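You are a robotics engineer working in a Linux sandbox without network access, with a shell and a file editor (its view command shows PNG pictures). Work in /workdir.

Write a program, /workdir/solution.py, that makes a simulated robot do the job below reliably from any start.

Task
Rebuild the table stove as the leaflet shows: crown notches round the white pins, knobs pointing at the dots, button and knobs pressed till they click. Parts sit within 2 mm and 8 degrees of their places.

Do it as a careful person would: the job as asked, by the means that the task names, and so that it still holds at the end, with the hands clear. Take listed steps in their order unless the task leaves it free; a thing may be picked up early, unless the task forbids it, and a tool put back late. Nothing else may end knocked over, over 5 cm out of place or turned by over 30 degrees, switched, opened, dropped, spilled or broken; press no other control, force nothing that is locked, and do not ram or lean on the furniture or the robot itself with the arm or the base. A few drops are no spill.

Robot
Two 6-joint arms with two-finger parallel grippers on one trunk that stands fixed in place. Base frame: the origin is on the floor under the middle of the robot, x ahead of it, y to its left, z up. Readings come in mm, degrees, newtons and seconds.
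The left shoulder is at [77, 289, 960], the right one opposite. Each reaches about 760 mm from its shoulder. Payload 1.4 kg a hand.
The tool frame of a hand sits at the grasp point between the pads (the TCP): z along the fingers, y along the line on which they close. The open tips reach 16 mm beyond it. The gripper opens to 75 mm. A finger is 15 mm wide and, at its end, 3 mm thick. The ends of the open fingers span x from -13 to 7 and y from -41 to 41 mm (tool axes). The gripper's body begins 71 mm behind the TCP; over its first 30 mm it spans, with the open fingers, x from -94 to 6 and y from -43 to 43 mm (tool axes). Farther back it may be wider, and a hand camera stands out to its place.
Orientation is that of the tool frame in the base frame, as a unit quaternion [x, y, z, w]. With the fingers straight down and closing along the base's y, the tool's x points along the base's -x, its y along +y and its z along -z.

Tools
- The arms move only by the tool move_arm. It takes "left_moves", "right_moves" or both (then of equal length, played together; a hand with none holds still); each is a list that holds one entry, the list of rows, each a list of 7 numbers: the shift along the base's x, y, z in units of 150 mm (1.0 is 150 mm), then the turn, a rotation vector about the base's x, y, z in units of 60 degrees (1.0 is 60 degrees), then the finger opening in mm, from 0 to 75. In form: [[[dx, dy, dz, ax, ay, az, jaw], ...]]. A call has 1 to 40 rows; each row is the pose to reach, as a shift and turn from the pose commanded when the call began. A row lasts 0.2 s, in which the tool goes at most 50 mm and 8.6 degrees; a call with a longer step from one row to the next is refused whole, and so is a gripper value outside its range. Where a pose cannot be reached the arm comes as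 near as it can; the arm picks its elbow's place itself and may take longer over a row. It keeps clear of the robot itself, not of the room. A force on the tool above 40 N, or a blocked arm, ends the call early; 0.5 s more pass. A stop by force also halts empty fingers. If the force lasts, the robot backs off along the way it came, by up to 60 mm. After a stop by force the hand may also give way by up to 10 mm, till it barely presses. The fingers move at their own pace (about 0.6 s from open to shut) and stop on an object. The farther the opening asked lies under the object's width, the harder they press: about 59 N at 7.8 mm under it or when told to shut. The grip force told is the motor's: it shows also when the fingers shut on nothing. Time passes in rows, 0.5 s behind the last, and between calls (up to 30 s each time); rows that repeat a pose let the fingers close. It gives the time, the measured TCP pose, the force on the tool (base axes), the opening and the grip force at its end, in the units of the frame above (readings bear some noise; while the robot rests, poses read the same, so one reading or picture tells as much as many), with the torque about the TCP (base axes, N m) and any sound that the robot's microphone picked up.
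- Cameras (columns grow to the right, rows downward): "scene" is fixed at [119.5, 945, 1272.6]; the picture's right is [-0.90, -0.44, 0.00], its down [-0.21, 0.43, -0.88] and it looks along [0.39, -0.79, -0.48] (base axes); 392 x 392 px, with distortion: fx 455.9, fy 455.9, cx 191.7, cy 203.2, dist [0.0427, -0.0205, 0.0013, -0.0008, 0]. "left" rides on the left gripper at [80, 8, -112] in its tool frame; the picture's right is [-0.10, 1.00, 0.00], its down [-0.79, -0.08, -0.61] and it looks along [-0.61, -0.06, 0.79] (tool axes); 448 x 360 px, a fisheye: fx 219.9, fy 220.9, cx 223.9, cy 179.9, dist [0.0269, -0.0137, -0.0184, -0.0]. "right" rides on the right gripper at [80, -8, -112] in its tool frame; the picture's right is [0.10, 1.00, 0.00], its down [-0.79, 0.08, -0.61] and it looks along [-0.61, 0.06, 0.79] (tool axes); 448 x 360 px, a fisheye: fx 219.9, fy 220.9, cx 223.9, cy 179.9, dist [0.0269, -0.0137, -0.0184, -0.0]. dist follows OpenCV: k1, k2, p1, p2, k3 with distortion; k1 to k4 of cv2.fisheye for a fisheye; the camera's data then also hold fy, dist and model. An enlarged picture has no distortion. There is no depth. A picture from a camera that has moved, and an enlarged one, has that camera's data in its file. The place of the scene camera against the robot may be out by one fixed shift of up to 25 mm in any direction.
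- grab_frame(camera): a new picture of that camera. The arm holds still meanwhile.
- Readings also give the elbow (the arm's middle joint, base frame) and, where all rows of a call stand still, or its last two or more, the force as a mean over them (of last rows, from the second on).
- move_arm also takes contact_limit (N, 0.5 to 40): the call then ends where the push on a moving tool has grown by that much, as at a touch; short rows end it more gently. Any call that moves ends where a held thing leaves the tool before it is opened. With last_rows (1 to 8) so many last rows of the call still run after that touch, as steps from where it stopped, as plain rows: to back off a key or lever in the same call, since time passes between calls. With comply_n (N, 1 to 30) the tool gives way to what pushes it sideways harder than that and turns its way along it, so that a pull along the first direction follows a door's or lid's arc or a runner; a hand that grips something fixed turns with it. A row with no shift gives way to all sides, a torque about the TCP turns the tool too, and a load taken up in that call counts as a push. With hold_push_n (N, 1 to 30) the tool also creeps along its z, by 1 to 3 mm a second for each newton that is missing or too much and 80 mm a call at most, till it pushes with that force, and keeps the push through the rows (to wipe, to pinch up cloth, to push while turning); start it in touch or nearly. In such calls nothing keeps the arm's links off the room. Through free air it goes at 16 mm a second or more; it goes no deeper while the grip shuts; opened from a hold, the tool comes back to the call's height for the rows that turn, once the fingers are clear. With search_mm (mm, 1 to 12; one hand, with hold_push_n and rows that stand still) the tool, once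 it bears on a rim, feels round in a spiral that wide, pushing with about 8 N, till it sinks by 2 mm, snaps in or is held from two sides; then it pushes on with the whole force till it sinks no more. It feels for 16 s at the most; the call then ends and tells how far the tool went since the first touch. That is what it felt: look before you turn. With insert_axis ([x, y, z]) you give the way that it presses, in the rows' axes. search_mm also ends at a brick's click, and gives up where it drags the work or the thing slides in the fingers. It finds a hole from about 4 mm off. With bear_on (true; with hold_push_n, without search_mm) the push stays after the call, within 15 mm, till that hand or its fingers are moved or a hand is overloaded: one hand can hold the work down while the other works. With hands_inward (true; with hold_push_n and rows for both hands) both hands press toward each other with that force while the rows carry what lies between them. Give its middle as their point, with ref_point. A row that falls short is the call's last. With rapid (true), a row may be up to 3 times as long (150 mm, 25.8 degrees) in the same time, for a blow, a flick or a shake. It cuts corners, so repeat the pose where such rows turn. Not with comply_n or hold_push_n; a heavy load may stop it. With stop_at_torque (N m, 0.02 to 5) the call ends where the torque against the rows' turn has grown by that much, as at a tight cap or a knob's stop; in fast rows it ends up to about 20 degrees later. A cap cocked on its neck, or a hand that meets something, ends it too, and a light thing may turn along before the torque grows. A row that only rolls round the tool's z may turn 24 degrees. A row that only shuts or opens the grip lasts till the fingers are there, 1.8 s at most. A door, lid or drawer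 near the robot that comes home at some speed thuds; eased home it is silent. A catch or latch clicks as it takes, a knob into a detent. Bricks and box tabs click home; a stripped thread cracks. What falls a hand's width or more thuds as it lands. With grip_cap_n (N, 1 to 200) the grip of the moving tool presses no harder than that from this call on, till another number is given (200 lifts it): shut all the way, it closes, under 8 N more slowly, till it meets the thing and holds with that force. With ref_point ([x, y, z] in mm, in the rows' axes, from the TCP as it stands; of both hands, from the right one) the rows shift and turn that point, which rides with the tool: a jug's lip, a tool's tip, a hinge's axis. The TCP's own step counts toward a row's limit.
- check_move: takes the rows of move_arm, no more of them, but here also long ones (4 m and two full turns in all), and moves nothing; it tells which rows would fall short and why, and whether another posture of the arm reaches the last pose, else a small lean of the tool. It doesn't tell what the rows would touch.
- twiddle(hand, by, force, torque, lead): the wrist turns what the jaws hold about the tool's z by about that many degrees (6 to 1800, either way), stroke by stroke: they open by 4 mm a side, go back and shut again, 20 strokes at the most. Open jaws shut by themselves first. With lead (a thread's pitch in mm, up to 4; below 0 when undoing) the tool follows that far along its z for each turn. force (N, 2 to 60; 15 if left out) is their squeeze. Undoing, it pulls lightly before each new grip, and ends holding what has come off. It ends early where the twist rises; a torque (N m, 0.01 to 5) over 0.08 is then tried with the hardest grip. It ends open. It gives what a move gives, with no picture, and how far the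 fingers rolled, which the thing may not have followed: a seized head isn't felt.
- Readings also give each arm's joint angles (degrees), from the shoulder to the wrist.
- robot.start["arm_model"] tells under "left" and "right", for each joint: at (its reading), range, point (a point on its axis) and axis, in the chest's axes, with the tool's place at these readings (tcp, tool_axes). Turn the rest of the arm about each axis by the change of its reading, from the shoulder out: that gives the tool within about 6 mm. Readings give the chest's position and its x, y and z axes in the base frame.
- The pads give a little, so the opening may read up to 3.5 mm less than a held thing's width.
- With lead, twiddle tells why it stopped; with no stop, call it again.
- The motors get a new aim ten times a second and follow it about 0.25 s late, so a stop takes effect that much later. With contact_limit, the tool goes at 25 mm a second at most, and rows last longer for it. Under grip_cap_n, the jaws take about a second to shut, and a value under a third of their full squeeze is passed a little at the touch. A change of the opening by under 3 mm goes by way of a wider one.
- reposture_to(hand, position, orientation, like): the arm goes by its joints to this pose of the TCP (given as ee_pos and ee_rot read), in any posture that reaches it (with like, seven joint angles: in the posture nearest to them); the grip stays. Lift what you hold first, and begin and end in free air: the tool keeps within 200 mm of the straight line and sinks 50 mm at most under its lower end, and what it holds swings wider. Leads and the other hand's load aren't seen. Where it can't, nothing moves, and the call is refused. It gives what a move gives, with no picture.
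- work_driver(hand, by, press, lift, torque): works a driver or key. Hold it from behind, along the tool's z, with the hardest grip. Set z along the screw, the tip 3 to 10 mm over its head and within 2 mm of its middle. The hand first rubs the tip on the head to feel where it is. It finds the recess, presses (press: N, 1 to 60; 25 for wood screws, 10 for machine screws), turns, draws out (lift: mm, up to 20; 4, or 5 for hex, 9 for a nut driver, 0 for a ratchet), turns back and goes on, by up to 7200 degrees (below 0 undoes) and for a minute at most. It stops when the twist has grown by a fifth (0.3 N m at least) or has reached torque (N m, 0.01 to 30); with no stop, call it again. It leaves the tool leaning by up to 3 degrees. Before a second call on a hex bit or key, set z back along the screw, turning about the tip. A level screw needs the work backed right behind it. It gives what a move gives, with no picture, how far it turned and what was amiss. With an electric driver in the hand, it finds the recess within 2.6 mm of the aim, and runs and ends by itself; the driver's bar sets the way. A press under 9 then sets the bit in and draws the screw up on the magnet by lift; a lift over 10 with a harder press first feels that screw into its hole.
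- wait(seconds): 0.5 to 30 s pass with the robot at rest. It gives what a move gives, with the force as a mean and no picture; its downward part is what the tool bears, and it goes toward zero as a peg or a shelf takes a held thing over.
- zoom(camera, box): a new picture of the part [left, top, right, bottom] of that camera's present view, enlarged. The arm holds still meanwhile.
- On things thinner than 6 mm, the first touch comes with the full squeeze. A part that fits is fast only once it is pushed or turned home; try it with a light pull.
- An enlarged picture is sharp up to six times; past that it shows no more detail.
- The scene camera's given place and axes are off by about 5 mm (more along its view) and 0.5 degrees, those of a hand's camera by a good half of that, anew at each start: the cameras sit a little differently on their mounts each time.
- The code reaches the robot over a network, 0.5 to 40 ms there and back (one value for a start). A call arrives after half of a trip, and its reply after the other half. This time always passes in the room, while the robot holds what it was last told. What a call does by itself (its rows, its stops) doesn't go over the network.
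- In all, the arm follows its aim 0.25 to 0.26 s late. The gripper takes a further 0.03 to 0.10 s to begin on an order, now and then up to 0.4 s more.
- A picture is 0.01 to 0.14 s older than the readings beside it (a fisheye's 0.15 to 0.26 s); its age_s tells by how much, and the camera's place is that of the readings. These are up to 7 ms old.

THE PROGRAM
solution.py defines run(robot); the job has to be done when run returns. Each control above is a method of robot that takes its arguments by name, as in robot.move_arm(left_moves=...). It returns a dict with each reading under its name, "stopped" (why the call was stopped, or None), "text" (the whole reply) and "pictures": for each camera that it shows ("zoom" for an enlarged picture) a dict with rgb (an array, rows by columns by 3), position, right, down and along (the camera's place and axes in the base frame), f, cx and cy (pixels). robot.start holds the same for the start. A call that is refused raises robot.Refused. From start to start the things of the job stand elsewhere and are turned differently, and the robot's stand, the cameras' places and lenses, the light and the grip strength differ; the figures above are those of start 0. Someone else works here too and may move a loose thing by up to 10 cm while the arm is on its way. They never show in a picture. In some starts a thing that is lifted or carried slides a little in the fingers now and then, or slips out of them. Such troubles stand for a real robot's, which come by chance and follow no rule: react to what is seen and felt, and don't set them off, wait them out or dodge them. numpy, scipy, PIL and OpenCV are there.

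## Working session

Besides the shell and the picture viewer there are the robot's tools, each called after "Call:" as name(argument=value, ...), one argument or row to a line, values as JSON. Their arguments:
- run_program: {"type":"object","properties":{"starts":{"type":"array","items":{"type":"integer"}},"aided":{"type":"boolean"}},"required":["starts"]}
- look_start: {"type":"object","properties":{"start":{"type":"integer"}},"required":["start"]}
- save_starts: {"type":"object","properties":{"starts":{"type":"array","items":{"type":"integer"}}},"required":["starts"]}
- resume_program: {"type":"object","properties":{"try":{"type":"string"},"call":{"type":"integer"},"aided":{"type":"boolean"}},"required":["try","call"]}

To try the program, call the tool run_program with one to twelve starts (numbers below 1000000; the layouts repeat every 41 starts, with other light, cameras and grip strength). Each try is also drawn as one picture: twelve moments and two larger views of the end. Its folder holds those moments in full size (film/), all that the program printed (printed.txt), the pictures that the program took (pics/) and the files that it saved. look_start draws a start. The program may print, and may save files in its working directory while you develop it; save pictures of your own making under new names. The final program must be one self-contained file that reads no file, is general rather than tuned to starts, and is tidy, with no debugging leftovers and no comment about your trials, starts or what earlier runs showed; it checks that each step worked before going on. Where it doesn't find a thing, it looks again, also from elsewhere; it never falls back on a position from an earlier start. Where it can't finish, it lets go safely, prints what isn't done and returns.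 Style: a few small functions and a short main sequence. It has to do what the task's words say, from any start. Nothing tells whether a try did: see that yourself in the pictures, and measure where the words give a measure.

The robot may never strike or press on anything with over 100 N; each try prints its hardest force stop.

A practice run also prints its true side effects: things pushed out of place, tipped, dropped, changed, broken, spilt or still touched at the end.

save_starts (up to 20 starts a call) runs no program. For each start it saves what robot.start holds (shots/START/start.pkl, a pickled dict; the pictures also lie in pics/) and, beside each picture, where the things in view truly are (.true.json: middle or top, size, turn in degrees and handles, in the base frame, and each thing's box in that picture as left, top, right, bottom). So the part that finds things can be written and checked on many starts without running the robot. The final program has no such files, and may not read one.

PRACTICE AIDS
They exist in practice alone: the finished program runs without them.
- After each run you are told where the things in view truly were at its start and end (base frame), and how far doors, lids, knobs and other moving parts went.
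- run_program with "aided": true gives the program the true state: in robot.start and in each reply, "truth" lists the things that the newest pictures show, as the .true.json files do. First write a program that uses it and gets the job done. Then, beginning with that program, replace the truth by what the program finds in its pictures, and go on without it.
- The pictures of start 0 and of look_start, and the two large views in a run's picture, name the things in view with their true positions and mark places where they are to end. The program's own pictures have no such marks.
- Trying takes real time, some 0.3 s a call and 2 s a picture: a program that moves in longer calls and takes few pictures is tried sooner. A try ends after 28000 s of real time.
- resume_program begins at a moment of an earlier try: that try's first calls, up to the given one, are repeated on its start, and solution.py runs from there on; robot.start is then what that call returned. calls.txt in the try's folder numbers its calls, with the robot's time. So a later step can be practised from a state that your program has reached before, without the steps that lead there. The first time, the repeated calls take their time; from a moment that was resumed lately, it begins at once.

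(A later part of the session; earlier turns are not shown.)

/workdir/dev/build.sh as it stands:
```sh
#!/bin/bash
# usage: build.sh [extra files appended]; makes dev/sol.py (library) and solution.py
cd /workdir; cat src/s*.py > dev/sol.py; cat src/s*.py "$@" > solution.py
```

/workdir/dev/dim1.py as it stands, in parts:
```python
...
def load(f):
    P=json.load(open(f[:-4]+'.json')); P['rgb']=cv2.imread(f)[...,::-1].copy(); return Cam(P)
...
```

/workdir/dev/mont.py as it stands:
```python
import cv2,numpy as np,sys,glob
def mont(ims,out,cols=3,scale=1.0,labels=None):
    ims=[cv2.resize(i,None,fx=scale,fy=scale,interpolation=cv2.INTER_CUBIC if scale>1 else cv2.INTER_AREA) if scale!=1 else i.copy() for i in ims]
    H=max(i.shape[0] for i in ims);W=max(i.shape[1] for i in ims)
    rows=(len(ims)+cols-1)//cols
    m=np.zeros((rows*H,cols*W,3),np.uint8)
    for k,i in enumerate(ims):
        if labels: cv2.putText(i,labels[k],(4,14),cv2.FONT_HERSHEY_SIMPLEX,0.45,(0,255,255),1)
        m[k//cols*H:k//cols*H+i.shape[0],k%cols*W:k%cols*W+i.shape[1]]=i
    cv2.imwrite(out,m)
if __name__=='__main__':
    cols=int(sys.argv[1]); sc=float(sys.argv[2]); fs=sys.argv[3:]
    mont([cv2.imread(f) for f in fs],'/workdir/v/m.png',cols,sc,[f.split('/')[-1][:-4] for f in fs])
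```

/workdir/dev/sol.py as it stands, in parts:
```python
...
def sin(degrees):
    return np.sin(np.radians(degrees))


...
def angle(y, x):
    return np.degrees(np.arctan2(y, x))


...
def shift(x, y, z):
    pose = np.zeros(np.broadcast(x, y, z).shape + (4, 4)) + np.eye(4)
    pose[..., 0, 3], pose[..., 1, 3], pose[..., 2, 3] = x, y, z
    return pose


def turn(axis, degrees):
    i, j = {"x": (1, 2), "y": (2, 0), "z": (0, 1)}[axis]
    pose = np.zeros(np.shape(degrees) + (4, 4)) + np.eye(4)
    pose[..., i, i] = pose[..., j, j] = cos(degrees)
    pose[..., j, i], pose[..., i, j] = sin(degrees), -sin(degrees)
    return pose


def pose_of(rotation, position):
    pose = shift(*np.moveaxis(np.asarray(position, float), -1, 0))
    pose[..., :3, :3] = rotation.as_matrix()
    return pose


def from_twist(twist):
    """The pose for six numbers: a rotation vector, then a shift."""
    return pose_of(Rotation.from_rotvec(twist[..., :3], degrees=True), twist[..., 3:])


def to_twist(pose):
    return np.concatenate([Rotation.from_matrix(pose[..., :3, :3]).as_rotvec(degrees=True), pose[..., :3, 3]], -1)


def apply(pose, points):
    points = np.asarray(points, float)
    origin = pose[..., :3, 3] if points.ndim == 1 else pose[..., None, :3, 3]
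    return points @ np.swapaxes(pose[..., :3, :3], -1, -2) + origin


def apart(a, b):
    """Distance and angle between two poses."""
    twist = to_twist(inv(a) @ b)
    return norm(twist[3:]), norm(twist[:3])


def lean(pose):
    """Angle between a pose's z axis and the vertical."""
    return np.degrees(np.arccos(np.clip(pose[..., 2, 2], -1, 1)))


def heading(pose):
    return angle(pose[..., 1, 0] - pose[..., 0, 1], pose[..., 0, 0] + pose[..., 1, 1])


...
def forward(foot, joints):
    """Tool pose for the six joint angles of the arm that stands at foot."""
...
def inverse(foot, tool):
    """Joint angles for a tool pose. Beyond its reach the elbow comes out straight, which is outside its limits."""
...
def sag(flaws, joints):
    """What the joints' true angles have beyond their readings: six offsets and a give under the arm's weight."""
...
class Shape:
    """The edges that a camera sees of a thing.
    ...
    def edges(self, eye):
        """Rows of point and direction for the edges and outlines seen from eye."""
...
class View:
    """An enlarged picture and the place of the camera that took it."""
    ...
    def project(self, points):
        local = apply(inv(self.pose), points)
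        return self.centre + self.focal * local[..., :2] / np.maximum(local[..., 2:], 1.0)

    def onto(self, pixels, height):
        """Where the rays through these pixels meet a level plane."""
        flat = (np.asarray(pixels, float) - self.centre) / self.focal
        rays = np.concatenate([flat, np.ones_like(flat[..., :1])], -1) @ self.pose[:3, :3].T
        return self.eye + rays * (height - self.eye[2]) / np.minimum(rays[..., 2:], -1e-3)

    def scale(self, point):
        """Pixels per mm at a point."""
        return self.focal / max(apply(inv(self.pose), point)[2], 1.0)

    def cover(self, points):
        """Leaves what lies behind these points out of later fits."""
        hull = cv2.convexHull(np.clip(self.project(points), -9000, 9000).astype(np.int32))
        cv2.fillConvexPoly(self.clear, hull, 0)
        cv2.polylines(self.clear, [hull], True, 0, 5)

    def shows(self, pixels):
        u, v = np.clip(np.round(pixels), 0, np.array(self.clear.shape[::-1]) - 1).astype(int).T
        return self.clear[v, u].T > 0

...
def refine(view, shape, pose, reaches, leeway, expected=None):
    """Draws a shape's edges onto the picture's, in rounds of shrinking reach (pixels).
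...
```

```bash
cd /workdir/src; cat > s4_things.py <<'EOF'
# ---------------------------------------------------------------- the things of the job

TABLE, BOARD, STOVE_TOP = 740.0, 748.0, 797.0
BURNER_Y, SOCKET, STEM_X = 88.0, 45.25, -115.0
SOCKETS = np.array([(x * SOCKET, side * BURNER_Y + y * SOCKET, 4) for side in (1, -1) for x in (1, -1) for y in (1, -1)])


def peg(radius, height, chamfer):
    return [(0, 0), (radius, 0), (radius, height - chamfer), (radius - chamfer, height), (0, height)]


def stove_shape(large_side):
    """The bare stove. Its frame lies on the top between the burners, with x toward the white pins."""
    bodies = [(x, y, [(0, 0), (7.5, 0), (7.5, 7), (5.4, 7), (4, 5.6), (4, 0.5), (0, 0.5)]) for x, y, _ in SOCKETS]
    for side, radius, bore, pin in ((large_side, 21, 11.4, 25.5), (-large_side, 16, 8.4, 20.8)):
        y = side * BURNER_Y
        bodies += [(0, y, [(0, -1), (47, 0.6), (0, 0.6)]), (pin, y, peg(1.9, 32, 1)), (STEM_X, y, peg(3, 12, 1.2)),
                   (0, y, [(0, 0.6), (radius, 0.6), (radius, 16.4), (radius - 0.6, 17), (bore + 1.2, 17), (bore, 15.8),
                           (bore, 1), (0, 1)]), (-91, y, [(0, -1), (2.6, 0.1), (0, 0.1)])]
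    return Shape(bodies + [(STEM_X, 0, peg(3, 10, 1.2))])


def finger_hulls(gap):
    """Corner points, in the tool frame, of convex pieces that enclose the fingers and the gripper's body."""
    levels = [(16.5, -1.5, 3.2), (-14, -16, 9), (-45, -42, 22), (-66, -75, 28)]
    rings = {side: [[(x, side * (gap / 2 + y), z) for x in (7.5, back) for y in (0, thick)] for z, back, thick in levels]
             for side in (1, -1)}
    body = [(x, y, z) for x in (8, -94) for y in (-65, 65) for z in (-64, -110)]
    return [np.array(a + b) for ring in rings.values() for a, b in zip(ring, ring[1:])] + [np.array(body)]


def hand_points(gap):
    """Points on the hand's outside, in the tool frame. The first eight lie on the fingertips."""
    finger = [(7, 1.5, 16), (-1, 1.5, 16), (7, 3, 2), (-7, 3, 2), (7, 7, -15), (-16, 7, -15), (7, 14, -35), (-31, 14, -35),
              (7, 26, -60), (-35, 26, -60), (-72, 26, -60)]
    fingers = [(x, side * (gap / 2 + y), z) for x, y, z in finger for side in (1, -1)]
    body = [(x, y, -71) for x in (6, -44, -94) for y in (-50, 0, 50)]
    wrist = [(-44 + x, y, z) for z in (-120, -180, -240) for x, y in ((40, 0), (0, 42), (0, -42), (-60, 0))]
    camera = [(x, y, z) for x, z in ((89, -104), (70, -119), (104, -124)) for y in (-20, 20)] + [(35, 0, -122)]
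    return np.array(fingers + body + wrist + camera, float)


def block(x0, x1, y0, y1, top):
    return np.array([(x0, y0, top), (x1, y0, top), (x1, y1, top), (x0, y1, top)], float)


class Terrain:
    """A height map of all that the hand has to keep off. Each obstacle is a set of points: their hull and top count."""

    def __init__(self, obstacles):
        heights = np.full((480, 800), TABLE, np.float32)
        for points in sorted(obstacles, key=lambda points: points[:, 2].max()):
            cv2.fillConvexPoly(heights, cv2.convexHull(self.cells(points)[:, ::-1].copy()), float(points[:, 2].max()))
        self.widened = [cv2.dilate(heights, cv2.getStructuringElement(cv2.MORPH_ELLIPSE, (n, n))) for n in (3, 7, 17)]

    @staticmethod
    def cells(points):
        return np.clip(np.round((points[..., :2] + [0, 800]) / 2), 0, [479, 799]).astype(np.int32)

    def depths(self, points):
        """How deep points lie in the obstacles, these being widened by 2, 6 and 16 mm."""
        i, j = np.moveaxis(self.cells(points), -1, 0)
        return [heights[i, j] - points[..., 2] for heights in self.widened]


EOF
cat > s6_arm.py <<'EOF'
# ---------------------------------------------------------------- an arm with its camera

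class Arm:
    """Moves by true poses: what the motors read is corrected by the flaws that calibration has found."""

    def __init__(self, robot, side):
        self.robot, self.side = robot, side
        self.foot = np.array([60.0, 300.0 if side == "left" else -300.0, 960.0])
        self.flaws, self.jaw = np.zeros(16), 75.0
        self.note(robot.start)
        self.aim = self.reading
        self.fisheye = robot.start["pictures"][side]
        self.mount = inv(self.reading) @ self.camera_reading(self.fisheye)

    @staticmethod
    def camera_reading(picture):
        axes = np.transpose([picture["right"], picture["down"], picture["along"]])
        return pose_of(Rotation.from_matrix(axes), picture["position"])

    def note(self, reply):
        self.reading = pose_of(Rotation.from_quat(reply[self.side + "_ee_rot"]), reply[self.side + "_ee_pos"])
        self.gap, self.force = reply[self.side + "_finger_gap"], np.array(reply[self.side + "_contact_force"])

    @property
    def joints(self):
        return inverse(self.foot, self.reading)

    @property
    def tool(self):
        return self.tool_at(self.joints)

    @property
    def lens(self):
        """The camera's pose in the tool frame."""
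        return self.mount @ from_twist(self.flaws[10:])

    def tool_at(self, joints):
        return forward(self.foot, joints + sag(self.flaws, joints))

    def joints_for(self, tool):
        """The joint readings at which the tool truly has this pose."""
        true = inverse(self.foot, tool)
        return true - sag(self.flaws, true - sag(self.flaws, true - sag(self.flaws, true)))

    def rows(self, readings):
        turns = Rotation.from_matrix(readings[:, :3, :3] @ self.aim[:3, :3].T).as_rotvec(degrees=True)
        rows = np.c_[(readings[:, :3, 3] - self.aim[:3, 3]) / 150, turns / 60, np.full(len(turns), self.jaw)]
        return {self.side + "_moves": [rows.tolist()]}

    def play(self, readings, **options):
        """Commands these poses, one a row."""
        reply = self.robot.move_arm(**self.rows(readings), **options)
        self.note(reply)
        self.aim = self.reading if reply["stopped"] or "out of reach" in reply["text"] else readings[-1]
        return reply

    def slide(self, target, step=12.0, **options):
        """Moves on a straight line by as much as the tool is off the target."""
        end = forward(self.foot, self.joints_for(target))
        way = end[:3, 3] - self.reading[:3, 3]
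        spin = Rotation.from_matrix(end[:3, :3] @ self.reading[:3, :3].T).as_rotvec(degrees=True)
        count = int(max(norm(way) / step, norm(spin) / 5)) + 1
        parts = np.arange(1, count + 1)[:, None] / count
        turned = Rotation.from_rotvec(parts * spin, degrees=True) * Rotation.from_matrix(self.aim[:3, :3])
        return self.play(pose_of(turned, self.aim[:3, 3] + parts * way), **options)

    def settle(self, target, step=12.0, within=0.8):
        """Slides to the target and takes out what friction leaves. False if something stopped the hand."""
        for _ in range(3):
            if self.slide(target, step)["stopped"]:
                return False
            if apart(self.tool, target)[0] < within:
                break
        return True

    def route(self, target, terrain, points):
        """Poses to command, by the joints, on a way that the shoulder lifts just enough to clear the terrain."""
        start, end = inverse(self.foot, self.aim), self.joints_for(target)
        options = []
        for lift in range(0, 25, 4):
            corners = np.array([start, start, end, end]) - np.outer([0, lift, lift, 0], np.eye(6)[1])
            way = np.vstack([np.linspace(a, b, 30) for a, b in zip(corners, corners[1:])])
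            depths = terrain.depths(apply(self.tool_at(way[30:60]), points))[2]
            options.append((max(depths.max() + 15, 0) + lift / 100, lift, way))
        poses = forward(self.foot, min(options, key=lambda option: option[0])[2])
        steps = to_twist(inv(poses[:-1]) @ poses[1:])
        rows = np.cumsum(np.r_[0, np.maximum(norm(steps[:, 3:], axis=1) / 40, norm(steps[:, :3], axis=1) / 7) + 1e-9])
        count = int(rows[-1]) + 1
        times = np.r_[np.arange(1, count), count - 0.3, count, count] * rows[-1] / count
        way = min(options, key=lambda option: option[0])[2]
        return forward(self.foot, np.stack([np.interp(times, rows, joint) for joint in way.T], 1))

    def travel(self, target, terrain, load=()):
        """Goes to a pose in free air; load: points, in the tool frame, of what the hand holds."""
        points = np.vstack([hand_points(self.gap), np.reshape(load, (-1, 3))])
        for _ in range(3):
            poses = self.route(target, terrain, points)
            for chunk in np.array_split(poses, len(poses) // 24 + 1):
                if self.play(chunk)["stopped"]:
                    break
            distance, turned = apart(self.tool, target)
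            if distance < 7 and turned < 2.5:
                return True
            self.aim = self.reading
        return False

    def set_jaw(self, opening, rows=1, **options):
        self.jaw = float(np.clip(opening, 0, 75))
        return self.play(np.array([self.aim] * rows), **options)

    def look(self, points):
        """An enlarged picture that takes in these points."""
        x, y, z = apply(inv(self.tool @ self.lens), points).T
        spread = self.fisheye["f"] * np.arctan2(np.hypot(x, y), z) / np.hypot(x, y)
        pixels = np.c_[self.fisheye["cx"] + x * spread, self.fisheye["cy"] + y * spread]
        size = np.array(np.shape(self.fisheye["rgb"])[1::-1])
        low, high = np.clip(pixels.min(0), 0, size), np.clip(pixels.max(0), 0, size)
        half = np.clip((high - low).max() / 2, 38, 160)
        middle = np.clip((low + high) / 2, half, size - half)
        picture = self.robot.zoom(camera=self.side, box=np.r_[middle - half, middle + half].tolist())["pictures"]["zoom"]
        self.reading = self.camera_reading(picture) @ inv(self.mount)
        view = View(picture, self.tool @ self.lens)
        for hull in finger_hulls(self.gap):
            view.cover(apply(self.tool, hull))
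        return view


EOF
cat > s7_cal.py <<'EOF'
# ---------------------------------------------------------------- finding the stove and calibrating the arms

STOVE_SHAPES = {side: stove_shape(side) for side in (1, -1)}
STOVE_FIELD = block(-135, 70, -160, 160, 0)
PLATFORM = block(0, 150, -420, 420, 900)
LOOKOUT = Terrain([block(0, 950, -790, 790, 860), PLATFORM])


def lookouts(arm):
    """Many postures with the hand high above the table, and the camera's pose in each."""
    joints = np.random.default_rng(0).uniform([-75, -25, 36, 35, -40, -100], [75, 70, 140, 125, 40, 100], (40000, 6))
    joints[:, 3] += 90 - joints[:, 1] - joints[:, 2]
    joints = joints[abs(joints[:, 3]) < 82]
    tools = arm.tool_at(joints)
    points = apply(tools, hand_points(75)[::3])
    free = (points[..., 2].min(1) > 905) & (points[..., 0] + 0.7 * np.maximum(points[..., 2] - 960, 0) > 215).all(1)
    return joints[free], tools[free]


def view_costs(arm, tools, target, distance):
    """How poorly the camera shows a target: it should be at this distance, seen steeply and clear of the fingers."""
    cameras = tools @ arm.lens
    away = cameras[:, :3, 3] - target
    x, y, z = -np.einsum("nij,ni->jn", cameras[:, :3, :3], away)
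    steep = angle(np.hypot(away[:, 0], away[:, 1]), away[:, 2])
    return (angle(x, z) / 14) ** 2 + ((angle(y, z) + 22) / 5) ** 2 + (norm(away, axis=1) / distance - 1) ** 2 * 30 + (steep / 25) ** 2


def dark_spots(view):
    """Pixels of the dark spots that are about as large as the stove's sockets."""
    grey = view.rgb.astype(np.float32).mean(2)
    around = cv2.morphologyEx(cv2.blur(grey, (3, 3)), cv2.MORPH_CLOSE, np.ones((41, 41)))
    _, _, stats, centres = cv2.connectedComponentsWithStats((grey < 0.42 * around).astype(np.uint8))
    areas = stats[:, 4] / np.square([view.scale(point) for point in view.onto(centres, STOVE_TOP)])
    return centres[(areas > 60) & (areas < 420) & (stats[:, 4] > 0.4 * stats[:, 2] * stats[:, 3]) & view.shows(centres)]


def socket_matches(view):
    """The likeliest ways to pair sockets with dark spots, as (sockets, pixels), the camera's tilt being in doubt."""
    spots, model, true_pose, found = dark_spots(view), SOCKETS[:, :2] @ [1, 1j], view.pose, {}
    for tilt in [(a, b, 0, 0, 0, 0) for a in (0, -8, 8) for b in (0, -8, 8)] if len(spots) > 4 else []:
        view.pose = true_pose @ from_twist(np.array(tilt, float))
        places = view.onto(spots, STOVE_TOP + 4)[:, :2] @ [1, 1j]
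        for i, j in ((0, 4), (2, 6), (0, 3), (4, 7), (1, 5)):
            factors = (model[j] - model[i]) / (places - places[:, None] + 1e-9)
            for first, second in np.argwhere(abs(np.log(abs(factors))) < 0.25):
                misses = abs(model[i] + (places - places[first]) * factors[first, second] - model[:, None])
                pairs = tuple(np.where(misses.min(1) < 10, misses.argmin(1), -1))
                key = min(pairs, pairs[::-1])
                found[key] = max(found.get(key, 0), np.maximum(1 - misses.min(1) / 20, 0).sum())
    view.pose = true_pose
    best = [np.array(pairs) for pairs in sorted(found, key=found.get, reverse=True)[:3]]
    return [(SOCKETS[pairs >= 0], spots[pairs[pairs >= 0]]) for pairs in best if (pairs >= 0).sum() > 4]


def find_stove(view, large_sides=(1, -1)):
    """The stove's fit in a picture and the side of its large burner, or None."""
    lens = np.array([[view.focal, 0, view.centre[0]], [0, view.focal, view.centre[1]], [0, 0, 1]])
    found = []
    for sockets, pixels in socket_matches(view):
        _, spin, place = cv2.solvePnP(sockets, pixels, lens, None, flags=cv2.SOLVEPNP_SQPNP)
        pose = view.pose @ pose_of(Rotation.from_rotvec(spin.ravel()), place.ravel())
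        if lean(pose) < 20:
            found += [(refine(view, STOVE_SHAPES[side], pose @ turn("z", half), (4, 3, 2, 2), (5,) * 3 + (20,) * 3), side)
                      for half in (0, 180) for side in large_sides]
    best = max(found, key=lambda candidate: candidate[0].score, default=None)
    return best if best and best[0].score > 0.3 and best[0].seen > 0.5 else None


def calibrate(sightings, stove):
    """Sets the arms' flaws so that all sightings agree, and returns the stove's pose.

    sightings: for each arm a list of (joint readings, the stove's pose in the camera's frame, weights).
    """
    spread = np.r_[[3.0] * 6, 0.4, 0.4, 1.5, 1.5, [0.35] * 3, [2.5] * 3]

    def stove_pose(x):
        return shift(x[0], x[1], STOVE_TOP + x[2]) @ turn("z", x[3])

    def misfit(x):
        errors = [x[2:3]]
        for (arm, seen), flaws in zip(sightings.items(), x[4:].reshape(-1, 16)):
            arm.flaws = flaws
            errors.append(flaws / spread)
            if seen:
                joints, poses, weights = map(np.array, zip(*seen))
                twists = to_twist(inv(arm.tool_at(joints) @ arm.lens @ poses) @ stove_pose(x))
                errors.append(np.einsum("nij,nj->ni", weights, twists).ravel())
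        return np.concatenate(errors)

    start = np.r_[stove[:2, 3], 0, heading(stove), np.concatenate([arm.flaws for arm in sightings])]
    solution = least_squares(misfit, start, loss="soft_l1", f_scale=2.0, ftol=1e-4, x_scale="jac").x
    misfit(solution)
    return stove_pose(solution)


def sighting(arm, view, fit):
    doubt = inv(fit.certainty) + np.diag(np.square([0.12] * 3 + [0.5] * 3))
    return arm.joints, inv(view.pose) @ fit.pose, np.linalg.cholesky(inv(doubt)).T


def study_stove(arms):
    """Looks at the stove from many postures of each arm. Returns its pose and its large burner's side, or None."""
    sightings, stove, sides = {arm: [] for arm in arms}, None, (1, -1)
    for arm in arms:
        joints, _ = lookouts(arm)
        visited = []
        for attempt in range(14):
            guess = shift(480 + 80 * sin(140 * attempt), 170 - 80 * sin(230 * attempt), STOVE_TOP)
            field = apply(guess, block(-230, 230, -270, 270, 0)) if stove is None else apply(stove, STOVE_FIELD)
            tools = arm.tool_at(joints)
            costs = view_costs(arm, tools, field.mean(0), 340 if stove is None else 280)
            costs += np.maximum(tools[:, 0, 3] - field[:, 0].mean() - 80, 0) + np.maximum(-tools[:, 1, 3] * np.sign(arm.foot[1]) - 250, 0)
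            for posture in visited:
                costs += 14 * np.exp(-np.square((joints - posture) / [30, 30, 45, 45, 40, 80]).sum(1))
            visited.append(joints[costs.argmin()])
            arm.travel(tools[costs.argmin()], LOOKOUT)
            margin = 1.1 if len(sightings[arm]) > 1 else 1.35
            view = arm.look(field.mean(0) + margin * (field - field.mean(0)))
            found = find_stove(view, sides)
            if found:
                sightings[arm].append(sighting(arm, view, found[0]))
                stove, sides = calibrate(sightings, found[0].pose if stove is None else stove), found[1:]
            if len(sightings[arm]) == 7:
                break
        else:
            return None
        park(arm)
    return stove, sides[0]


def park(arm, terrain=LOOKOUT):
    arm.travel(arm.tool_at(np.array([np.sign(arm.foot[1]) * 25, 0, 100, 65, 0, 0.0])), terrain)


EOF
cat > ../dev/dbg0.py <<'EOF'
# ---- development hooks
import pickle, time
np.set_printoptions(precision=2, suppress=True, linewidth=170)
LOG=[]; T0=time.time()
_look=Arm.look
def look(self,points):
    v=_look(self,points); LOG.append(dict(kind='look',side=self.side,rgb=v.rgb,f=v.focal,c=v.centre,pose=v.pose.copy(),reading=self.reading.copy(),gap=self.gap,flaws=self.flaws.copy(),mount=self.mount,tool=self.tool,tag=getattr(self,'tag',None))); v.n=len(LOG)-1; return v
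Arm.look=look
_play=Arm.play
def play(self,readings,**o):
    r=_play(self,readings,**o); d=apart(self.reading,readings[-1])
    if r['stopped'] or d[0]>6 or 'reach' in r['text'] or 'short' in r['text']: print('  !move',self.side,r['stopped'],np.array(d),self.joints,[l for l in r['text'].split('\n') if not l.startswith(('left_','right_','chest','clock','left joints','right joints'))])
    return r
Arm.play=play
def save():
    pickle.dump(LOG,open('log.pkl','wb'))
EOF
cat > ../dev/e7.py <<'EOF'
_fs=find_stove
def find_stove(view,sides=(1,-1)):
    t=time.process_time(); r=_fs(view,sides); print('stove',view.n,r and (round(r[0].score,2),round(r[0].seen,2),r[1],r[0].pose[:3,3],round(heading(r[0].pose),1),round(lean(r[0].pose),1)),round(time.process_time()-t,1))
    if r: LOG[view.n]['stove']=(inv(view.pose)@r[0].pose,r[0].certainty,r[1])
    return r
def run(robot):
    arms=[Arm(robot,'left'),Arm(robot,'right')]
    try:
        park(arms[1])
        stove,side=study_stove(arms)
        print(stove[:3,3],heading(stove),side,[a.flaws for a in arms],time.time()-T0,time.process_time())
        LOG.append(dict(kind='cal',stove=stove,side=side,flaws=[a.flaws for a in arms]))
        for arm,tiles in zip(arms,([(300,170),(330,500),(590,500)],[(290,-70),(290,-320),(480,-330),(660,-330),(660,-90),(480,-90)])):
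            joints,tools=lookouts(arm)
            for x,y in tiles:
                c=view_costs(arm,tools,[x,y,750],300)+np.square(joints[:,4:]/[40,70]).sum(1)
                arm.travel(tools[c.argmin()],LOOKOUT); arm.tag=('tile',x,y)
                arm.look(block(x-125,x+125,y-150,y+150,750))
            park(arm)
        print(time.time()-T0,time.process_time())
    finally: save()
EOF
../dev/build.sh dev/dbg0.py dev/e7.py; cd ../dev; python3 -c "
import time;t=time.time()
from sol import *
print(time.time()-t, len(STOVE_SHAPES[1].edges(np.array([-200,0,300.]))), STOVE_SHAPES[1].slabs.shape)
t=time.time();STOVE_SHAPES[1].edges(np.array([-200,0,300.]));print(time.time()-t)"
```

```text
2.81771183013916 1693 (6, 46)
0.014688491821289062
```

Call:
run_program(
  starts=[26,19],
  aided=true,
)

```text
start 26: the program ran to its end; ended at 150 s after 64 calls; force stops 0; side effects: none; picture: runs/011_start26/film.png
truly, at the start (base frame, mm): table stove middle [485.0, 130.0, 784.0], turned -90.0 degrees; large burner crown middle [535.0, -122.0, 761.0], turned 0.0 degrees; large flame ring middle [301.0, -296.0, 750.0], turned -164.0 degrees; large stove cap middle [457.0, -103.0, 760.0], turned -167.0 degrees; stove pan support middle [526.0, 416.0, 775.0], turned 104.0 degrees; small burner crown middle [723.0, -340.0, 753.0], turned 130.0 degrees; small flame ring middle [317.0, -85.0, 751.0], turned -17.0 degrees; small stove cap middle [643.0, -280.0, 746.0], turned 91.0 degrees; stove pan support middle [332.0, 525.0, 771.0], turned 45.0 degrees; stove knob middle [395.0, -124.0, 758.0], turned -175.0 degrees; stove knob middle [372.0, -299.0, 758.0], turned -77.0 degrees; spark button middle [336.0, -354.0, 748.0], turned -61.0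 degrees; burner board middle [460.0, -195.0, 747.0], turned -90.0 degrees
truly, at the end (base frame, mm): table stove middle [485.0, 130.0, 784.0], turned -90.0 degrees; large burner crown middle [535.0, -122.0, 761.0], turned 0.0 degrees; large flame ring middle [301.0, -296.0, 750.0], turned -164.0 degrees; large stove cap middle [457.0, -103.0, 760.0], turned -167.0 degrees; stove pan support middle [526.0, 416.0, 775.0], turned 104.0 degrees; small burner crown middle [723.0, -340.0, 753.0], turned 130.0 degrees; small flame ring middle [317.0, -85.0, 751.0], turned -17.0 degrees; small stove cap middle [643.0, -280.0, 746.0], turned 91.0 degrees; stove pan support middle [332.0, 525.0, 771.0], turned 45.0 degrees; stove knob middle [395.0, -124.0, 758.0], turned -175.0 degrees; stove knob middle [372.0, -299.0, 758.0], turned -77.0 degrees; spark button middle [336.0, -354.0, 748.0], turned -61.0 degrees; support board middle [463.0, 440.0, 744.0], turned -92.0 degrees; burner board middle [460.0, -195.0, 747.0], turned -90.0 degrees
.98), 1, array([504.78, 137.26, 807.35]), np.float64(2.7), np.float64(1.6)) 0.6
stove 2 (np.float64(0.42), np.float64(0.98), 1, array([507.54, 130.03, 811.33]), np.float64(-0.7), np.float64(1.9)) 0.7
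stove 3 (np.float64(0.48), np.float64(1.0), 1, array([499.  , 130.75, 798.13]), np.float64(-0.2), np.float64(0.4)) 0.6
stove 4 (np.float64(0.42), np.float64(0.97), 1, array([498.27, 131.69, 796.73]), np.float64(-0.1), np.float64(1.4)) 0.6
stove 5 (np.float64(0.5), np.float64(1.0), 1, array([498.99, 128.74, 798.8 ]), np.float64(-0.4), np.float64(0.4)) 0.6
stove 6 (np.float64(0.38), np.float64(1.0), 1, array([500.02, 129.87, 797.69]), np.float64(-0.4), np.float64(0.4)) 0.5
stove 7 (np.float64(0.55), np.float64(0.87), 1, array([494.08, 179.27, 837.64]), np.float64(-2.4), np.float64(11.7)) 0.8
stove 8 (np.float64(0.48), np.float64(0.93), 1, array([487.37, 114.55, 796.63]), np.float64(-1.2), np.float64(0.4)) 0.6
stove 9 (np.float64(0.5), np.float64(0.97), 1, array([495.89, 117.37, 794.94]), np.float64(-2.5), np.float64(0.1)) 0.7
stove 10 (np.float64(0.44), np.float64(0.98), 1, array([491.94, 125.07, 799.54]), np.float64(-1.4), np.float64(1.9)) 0.6
stove 11 (np.float64(0.51), np.float64(0.91), 1, array([494.92, 112.32, 792.15]), np.float64(-3.8), np.float64(0.2)) 0.6
stove 12 (np.float64(0.44), np.float64(1.0), 1, array([486.79, 116.91, 795.1 ]), np.float64(-2.2), np.float64(1.4)) 0.5
stove 13 (np.float64(0.47), np.float64(0.97), 1, array([491.33, 115.17, 797.33]), np.float64(-2.7), np.float64(1.0)) 0.5
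[491.49 113.04 797.24] -2.8494280304626463 1 [array([-2.31, -0.12, -0.14,  1.07,  0.41,  3.04, -0.01,  0.14,  0.31,  0.8 , -0.29,  0.15,  0.05,  2.11, -3.18, -1.2 ]), array([-3.64,  1.01,  1.63,  8.99,  2.33, -2.24, -0.06,  0.06, -1.21,  2.97, -0.17,  0.01, -0.09,  1.28, -2.93, -0.74])] 108.36369061470032 18.11756625
  !move right None [39.66  9.91] [ 19.2   49.77  43.17  70.4  -17.74 -43.32] []
  !move right None [22.08  5.72] [ 19.22  48.3   47.1   72.01 -17.9  -43.73] []
  !move right None [15.62  4.53] [ 19.25  47.52  48.35  72.7  -17.99 -43.84] ['right hand out of reach, approached as far as the arm can: row 1 (row 1: joint 4 at its end (1 is at the shoulder); short by 11.0 mm and 3.0 degrees)']
  !move right None [18.05  5.17] [ 18.36  49.59  38.92  69.05 -27.12 -60.85] []
  !move right None [17.87  5.09] [ 17.42  49.14  40.09  69.34 -23.55 -63.93] []
  !move right None [23.78  6.32] [ 17.43  48.2   42.08  69.6  -22.61 -64.02] []
145.1237268447876 19.044829628

start 19: the program ran to its end; ended at 127 s after 58 calls; force stops 0; side effects: none; picture: runs/011_start19/film.png
truly, at the start (base frame, mm): table stove middle [554.0, 185.0, 784.0], turned -178.0 degrees; large burner crown middle [662.0, -169.0, 761.0], turned -86.0 degrees; large flame ring middle [541.0, -368.0, 745.0], turned -73.0 degrees; large stove cap middle [588.0, -292.0, 754.0], turned 167.0 degrees; stove pan support middle [686.0, 479.0, 771.0], turned 142.0 degrees; small burner crown middle [679.0, -315.0, 753.0], turned 165.0 degrees; small flame ring middle [425.0, -297.0, 753.0], turned -179.0 degrees; small stove cap middle [747.0, -183.0, 746.0], turned -54.0 degrees; stove pan support middle [448.0, 488.0, 771.0], turned -178.0 degrees; stove knob middle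 [416.0, -88.0, 758.0], turned 74.0 degrees; stove knob middle [410.0, -201.0, 758.0], turned -133.0 degrees; spark button middle [472.0, -225.0, 756.0], turned 72.0 degrees; burner board middle [554.0, -189.0, 747.0], turned -93.0 degrees
truly, at the end (base frame, mm): table stove middle [554.0, 185.0, 784.0], turned -178.0 degrees; large burner crown middle [662.0, -169.0, 761.0], turned -86.0 degrees; large flame ring middle [541.0, -368.0, 745.0], turned -73.0 degrees; large stove cap middle [588.0, -292.0, 754.0], turned 167.0 degrees; stove pan support middle [686.0, 479.0, 771.0], turned 142.0 degrees; small burner crown middle [679.0, -315.0, 753.0], turned 165.0 degrees; small flame ring middle [425.0, -297.0, 753.0], turned -179.0 degrees; small stove cap middle [747.0, -183.0, 746.0], turned -54.0 degrees; stove pan support middle [448.0, 488.0, 771.0], turned -178.0 degrees; stove knob middle [416.0, -88.0, 758.0], turned 74.0 degrees; stove knob middle [410.0, -201.0, 758.0], turned -133.0 degrees; spark button middle [472.0, -225.0, 756.0], turned 72.0 degrees; support board middle [568.0, 441.0, 744.0], turned -89.0 degrees; burner board middle [554.0, -189.0, 747.0], turned -93.0 degrees
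stove 0 (np.float64(0.61), np.float64(1.0), 1, array([552.85, 171.02, 788.06]), np.float64(-89.8), np.float64(3.3)) 1.1
stove 1 (np.float64(0.58), np.float64(1.0), 1, array([548.29, 162.38, 810.35]), np.float64(-88.6), np.float64(3.1)) 0.6
stove 2 (np.float64(0.49), np.float64(0.98), 1, array([543.16, 154.08, 797.54]), np.float64(-88.2), np.float64(2.4)) 0.6
stove 3 (np.float64(0.54), np.float64(1.0), 1, array([541.  , 154.84, 797.49]), np.float64(-90.3), np.float64(2.4)) 0.6
stove 4 (np.float64(0.51), np.float64(1.0), 1, array([545.95, 153.28, 798.47]), np.float64(-88.9), np.float64(1.2)) 0.6
stove 5 (np.float64(0.56), np.float64(0.97), 1, array([546.44, 154.42, 797.78]), np.float64(-88.8), np.float64(0.9)) 0.6
stove 6 (np.float64(0.56), np.float64(1.0), 1, array([544.81, 153.03, 799.29]), np.float64(-88.9), np.float64(0.2)) 0.5
stove 7 (np.float64(0.49), np.float64(0.85), 1, array([553.88, 175.9 , 813.11]), np.float64(-87.9), np.float64(3.7)) 0.6
stove 8 (np.float64(0.55), np.float64(0.95), 1, array([547.61, 154.63, 796.85]), np.float64(-89.8), np.float64(0.7)) 0.6
stove 9 (np.float64(0.47), np.float64(1.0), 1, array([546.12, 160.4 , 806.2 ]), np.float64(-88.3), np.float64(0.6)) 0.7
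stove 10 (np.float64(0.46), np.float64(1.0), 1, array([553.62, 161.07, 804.63]), np.float64(-88.6), np.float64(0.7)) 0.6
stove 11 (np.float64(0.42), np.float64(1.0), 1, array([551.18, 167.15, 797.81]), np.float64(-87.6), np.float64(0.3)) 0.6
stove 12 (np.float64(0.49), np.float64(0.93), 1, array([547.24, 160.01, 798.26]), np.float64(-87.7), np.float64(2.3)) 0.6
stove 13 (np.float64(0.48), np.float64(1.0), 1, array([546.52, 162.45, 796.67]), np.float64(-87.8), np.float64(1.3)) 0.6
[548.78 161.37 796.98] -87.91579066470719 1 [array([ 0.99, -0.76, -0.95,  1.27, -3.25, -1.77,  0.08,  0.3 ,  0.49,  1.06, -0.33, -0.12, -0.1 , -0.48, -3.22,  1.15]), array([-0.64,  0.54,  2.15,  2.49,  0.25, -1.55,  0.02, -0.45,  0.15,  0.34,  0.15,  0.12,  0.13, -1.2 , -0.05,  1.19])] 101.44311451911926 19.063228462
132.97790932655334 19.894077408
```

```bash
cd /workdir/dev; cat > t2.py <<'EOF'
from sol import *
import pickle,sys
np.set_printoptions(precision=2, suppress=True, linewidth=170)
for run in sys.argv[1:]:
    L=pickle.load(open(f'/workdir/runs/{run}/log.pkl','rb')); cal=[e for e in L if e['kind']=='cal'][0]
    obs={s:[e for e in L if 'stove' in e and e['kind']=='look' and e['side']==s] for s in ('left','right')}
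    def mis(x,show=False):
        S=shift(x[0],x[1],797+x[2])@turn('z',x[3]); out=[x[2:3]]
        for s,fl in zip(obs,x[4:].reshape(2,-1)):
            foot=np.array([60,300 if s=='left' else -300,960.]); q=inverse(foot,np.array([e['reading'] for e in obs[s]])); P=np.array([e['stove'][0] for e in obs[s]])
            tw=to_twist(inv(forward(foot,q+sag(fl,q))@obs[s][0]['mount']@from_twist(fl[10:16])@P)@S)
            if show: print(np.c_[tw,q]); print(fl)
            out+=[(tw/[.15,.15,.15,.6,.6,.6]).ravel(),fl/np.r_[[6]*6,1,1,10,10,[.4]*3,[3]*3]]
        return np.concatenate(out)
    r=least_squares(mis,np.r_[cal['stove'][:2,3],0,heading(cal['stove']),np.zeros(32)]); mis(r.x,True); print(r.x[:4])
EOF
python3 t2.py 011_start26 011_start19; python3 mont.py 7 0.6 $(ls ../runs/011_start26/pics/*zoom.png)
```

```text
[[  0.47   0.25   0.07  -0.69  -0.39   2.87  13.2   20.65  91.68  59.7  -30.91 -88.45]
 [  0.1   -0.21   0.11  -0.54  -0.39  -0.42 -26.69  25.39  76.13  69.    -2.85  88.33]
 [ -0.4    0.25  -0.2    0.88   0.13  -0.19   1.75 -11.34 137.76  19.78 -26.43 -82.63]
 [  0.04   0.08  -0.02   0.1    0.28  -1.29 -55.08  19.42 101.72  41.65  33.78  67.77]
 [  0.08  -0.77  -0.28  -0.67  -0.29  -0.25 -36.1   18.13  85.08  61.23  20.9  -73.97]
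 [  0.14  -0.03   0.05   0.95   1.1   -0.82 -13.49  50.92  43.26  75.15 -15.51 -19.81]
 [  0.25  -0.05   0.04  -0.05   0.02  -0.03 -22.53  -6.06 115.53  38.04  -8.29  68.49]]
[-2.27  0.23 -0.02  1.01  0.51  3.05 -0.04  0.07  0.41  0.42 -0.46  0.12 -0.01  2.24 -4.48 -1.4 ]
[[ -0.24  -0.88   0.14  -0.21   1.66  -3.    65.29  56.96  44.33  49.59 -36.94 -62.19]
 [  0.06  -0.58   0.19   2.2    0.23   0.1   42.49  14.84 106.23  11.89   0.1   91.67]
 [ -0.1   -0.58   0.09  -0.01   0.18  -0.75  40.82  43.13  51.88  57.41  -2.01  46.11]
 [  0.02   1.37  -0.32   0.39  -0.65  -0.9   65.56   9.68 103.7   31.02 -21.17 -85.12]
 [ -0.3   -0.15   0.7   -3.17   0.41   1.78  21.08  42.08  68.16  33.66  38.48  95.63]
 [ -0.42  -0.43  -0.3    0.02  -1.12   2.23  32.27  38.03  63.03  52.94  27.19 -92.75]
 [ -0.08   0.57  -0.27   0.79  -1.22   0.57  37.64  14.3  112.49  -1.08  17.46 -51.29]]
[-3.74  1.24  0.99  8.81  2.29 -2.44 -0.06  0.08 -0.67  2.74 -0.48  0.1   0.03  0.87 -4.67 -0.99]
[493.24 113.2    0.26  -2.79]
[[ -0.04   0.29  -0.35  -0.63   0.51   1.17  13.72  20.82  91.11  60.43 -31.   -87.96]
 [ -0.79  -0.32   0.15  -0.76  -0.17   0.56 -30.66  26.92  81.74  53.77  20.08  55.43]
 [  0.01   1.5   -0.48   0.72  -0.73   1.4   -1.78  49.56  40.25  81.25 -14.08  -3.96]
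 [  0.15  -0.79  -0.1   -0.83   0.17   0.16 -17.44  13.44 104.28  26.14  16.97 -65.56]
 [  0.21  -1.11   0.16   0.09  -0.13  -1.37  -0.26  15.11  91.17  50.85 -26.17  96.32]
 [  0.1    0.33   0.36   1.22   0.56   0.39 -41.32  47.51  58.83  74.53  34.22  77.22]
 [  0.34  -0.33  -0.19  -0.56  -0.14  -2.82  -9.04  37.11  43.71  82.53   4.27 -98.56]]
[ 1.09 -3.16 -7.75  2.19 -3.19 -2.    0.28  1.72 -0.53  2.85 -0.57  0.15  0.17 -1.44 -5.17  2.31]
[[  0.08  -0.6   -0.27   0.08  -0.53  -0.49  43.81  40.17  66.29  32.11   8.42 -92.19]
 [ -0.09  -0.47   0.25  -0.81  -0.8    0.78  38.52  42.67  58.86  35.79   9.22  75.87]
 [  0.52  -0.05  -0.16   1.24   2.55  -1.17  64.94  56.72  45.03  49.1  -36.57 -62.83]
 [ -0.19  -0.14   0.58  -1.89  -1.73  -0.04  63.24  26.7  100.3    2.71 -25.63 -98.06]
 [ -0.21  -0.52   0.1    1.07  -1.35   1.07  42.57  15.62 105.84  11.79  -0.07  91.67]
 [  0.76   1.54  -0.21   0.6    1.2   -2.14  48.83  59.38  40.82  32.84 -18.06  95.72]
 [ -0.18  -0.81   0.17   0.49   0.66   2.26  21.23  42.09  68.7   33.22  38.27  96.18]]
[-0.25 -0.2   4.5   2.49  0.04 -1.39  0.04 -0.79  0.25  1.83  0.35  0.16  0.2  -1.9  -0.36  2.83]
[546.02 163.43   0.63 -87.69]
```

View /workdir/v/m.png

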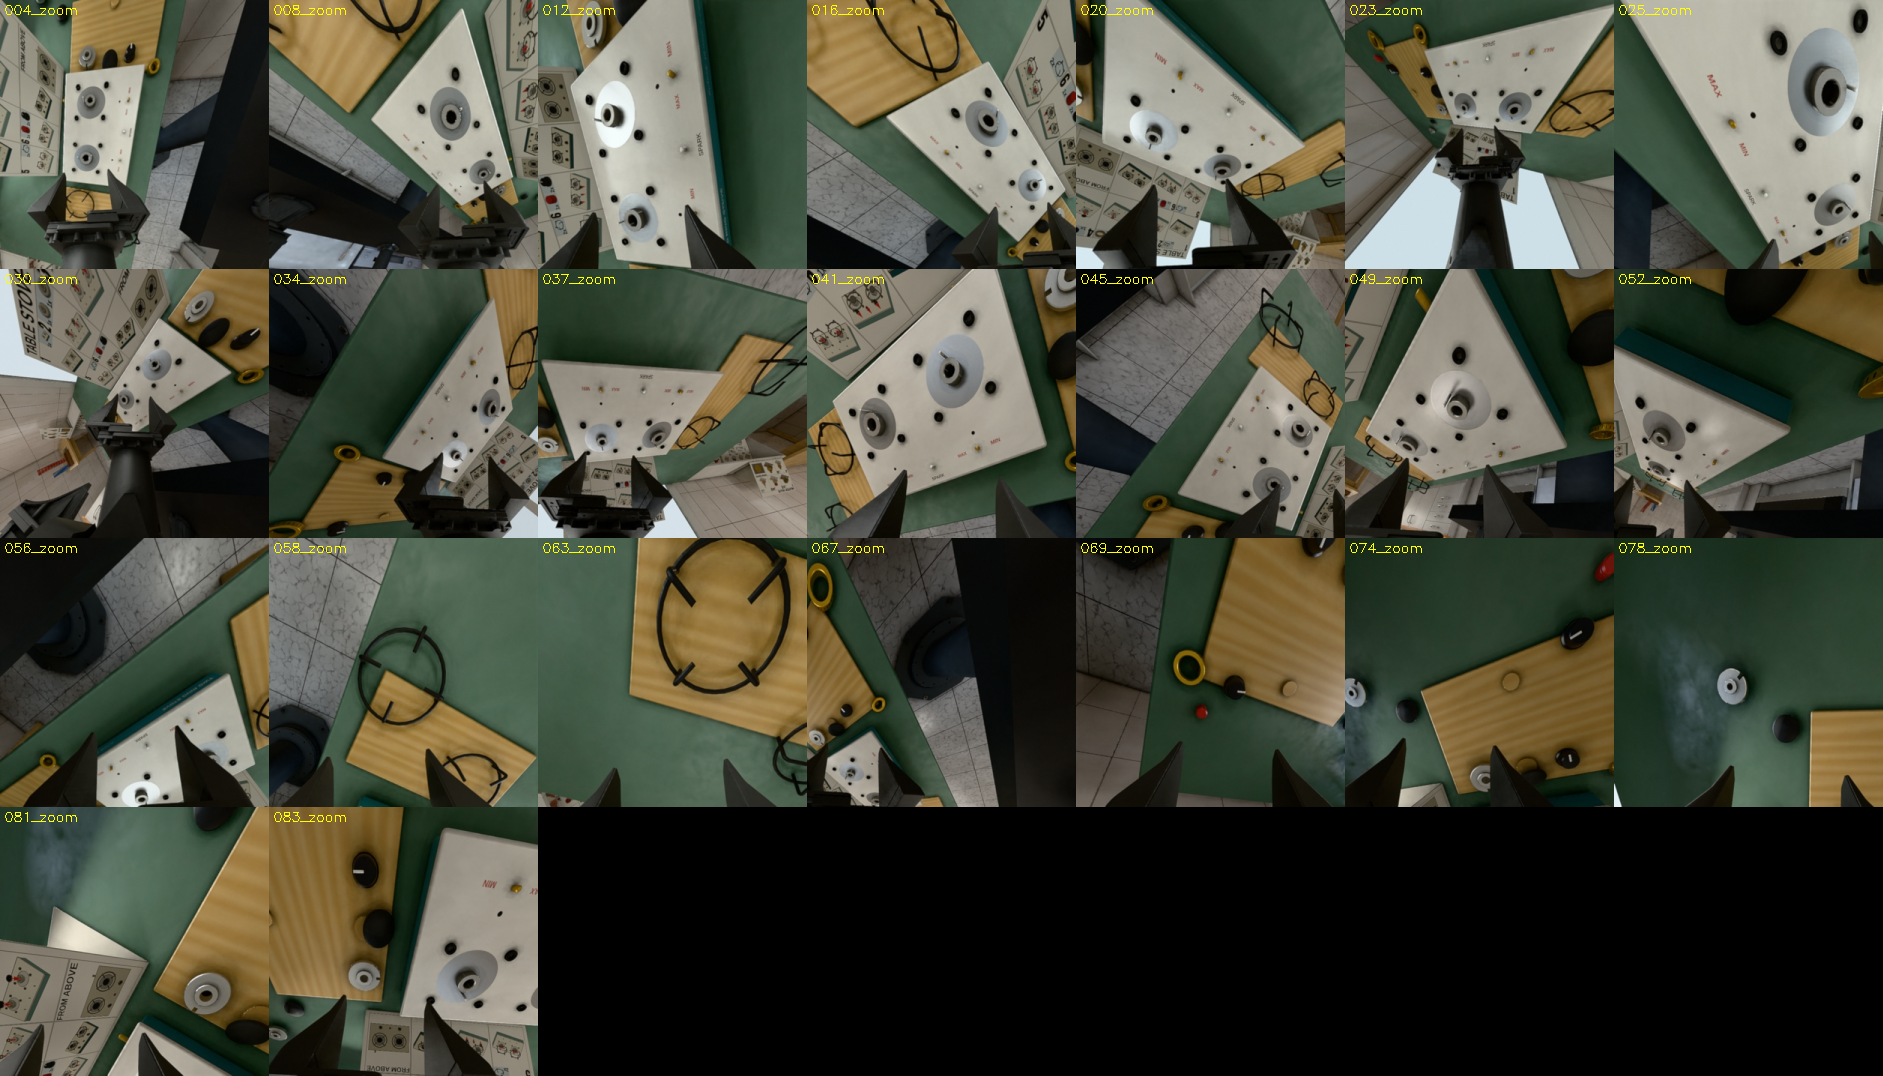

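```bash
cd /workdir/dev; cat > ut.py <<'EOF'
from sol import *
import pickle,sys,time,glob
from mont import mont
np.set_printoptions(precision=2, suppress=True, linewidth=170)
def load(run): return pickle.load(open(f'/workdir/runs/{run}/log.pkl','rb'))
def mkview(e,pose=None):
    v=View(dict(rgb=e['rgb'],f=e['f'],cx=e['c'][0],cy=e['c'][1]),e['pose'] if pose is None else pose)
    tool=v.pose@inv(e['pose'])@e['tool']
    for h in finger_hulls(e['gap']): v.cover(apply(tool,h))
    return v
def draw(v,shape,pose,scale=2,col=(255,0,255),im=None):
    if im is None: im=cv2.resize(v.rgb[...,::-1],None,fx=scale,fy=scale,interpolation=cv2.INTER_CUBIC)
    px=v.project(apply(pose,shape.edges(apply(inv(pose),v.eye))[:,:3]))
    for u in px[v.shows(px)]:
        u=np.round((u+.5)*scale-.5).astype(int); im[u[1],u[0]]=col
        if scale<=1.5: pass
    return im
def crop(im,v,pts,scale,size=600):
    px=(v.project(pts)+.5)*scale; c=(px.min(0)+px.max(0))/2; h=max((px.max(0)-px.min(0)).max()/2*1.1,20)
    return cv2.resize(cv2.getRectSubPix(im,(int(2*h),int(2*h)),tuple(np.round(c).tolist())),(size,size),interpolation=cv2.INTER_NEAREST if 2*h<size else cv2.INTER_AREA)
EOF
cat > t3.py <<'EOF'
from ut import *
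L=load('011_start26'); ims=[]
for i in (4,10,12):
    e=L[i]; v=mkview(e); P=v.pose@e['stove'][0]; im=draw(v,STOVE_SHAPES[1],P,3)
    for y in (88,-88): ims.append(crop(im,v,apply(P,block(-50,50,y-50,y+50,0)),3))
mont(ims,'/workdir/v/m.png',3)
EOF
python3 t3.py
```

```text
(no output)
```

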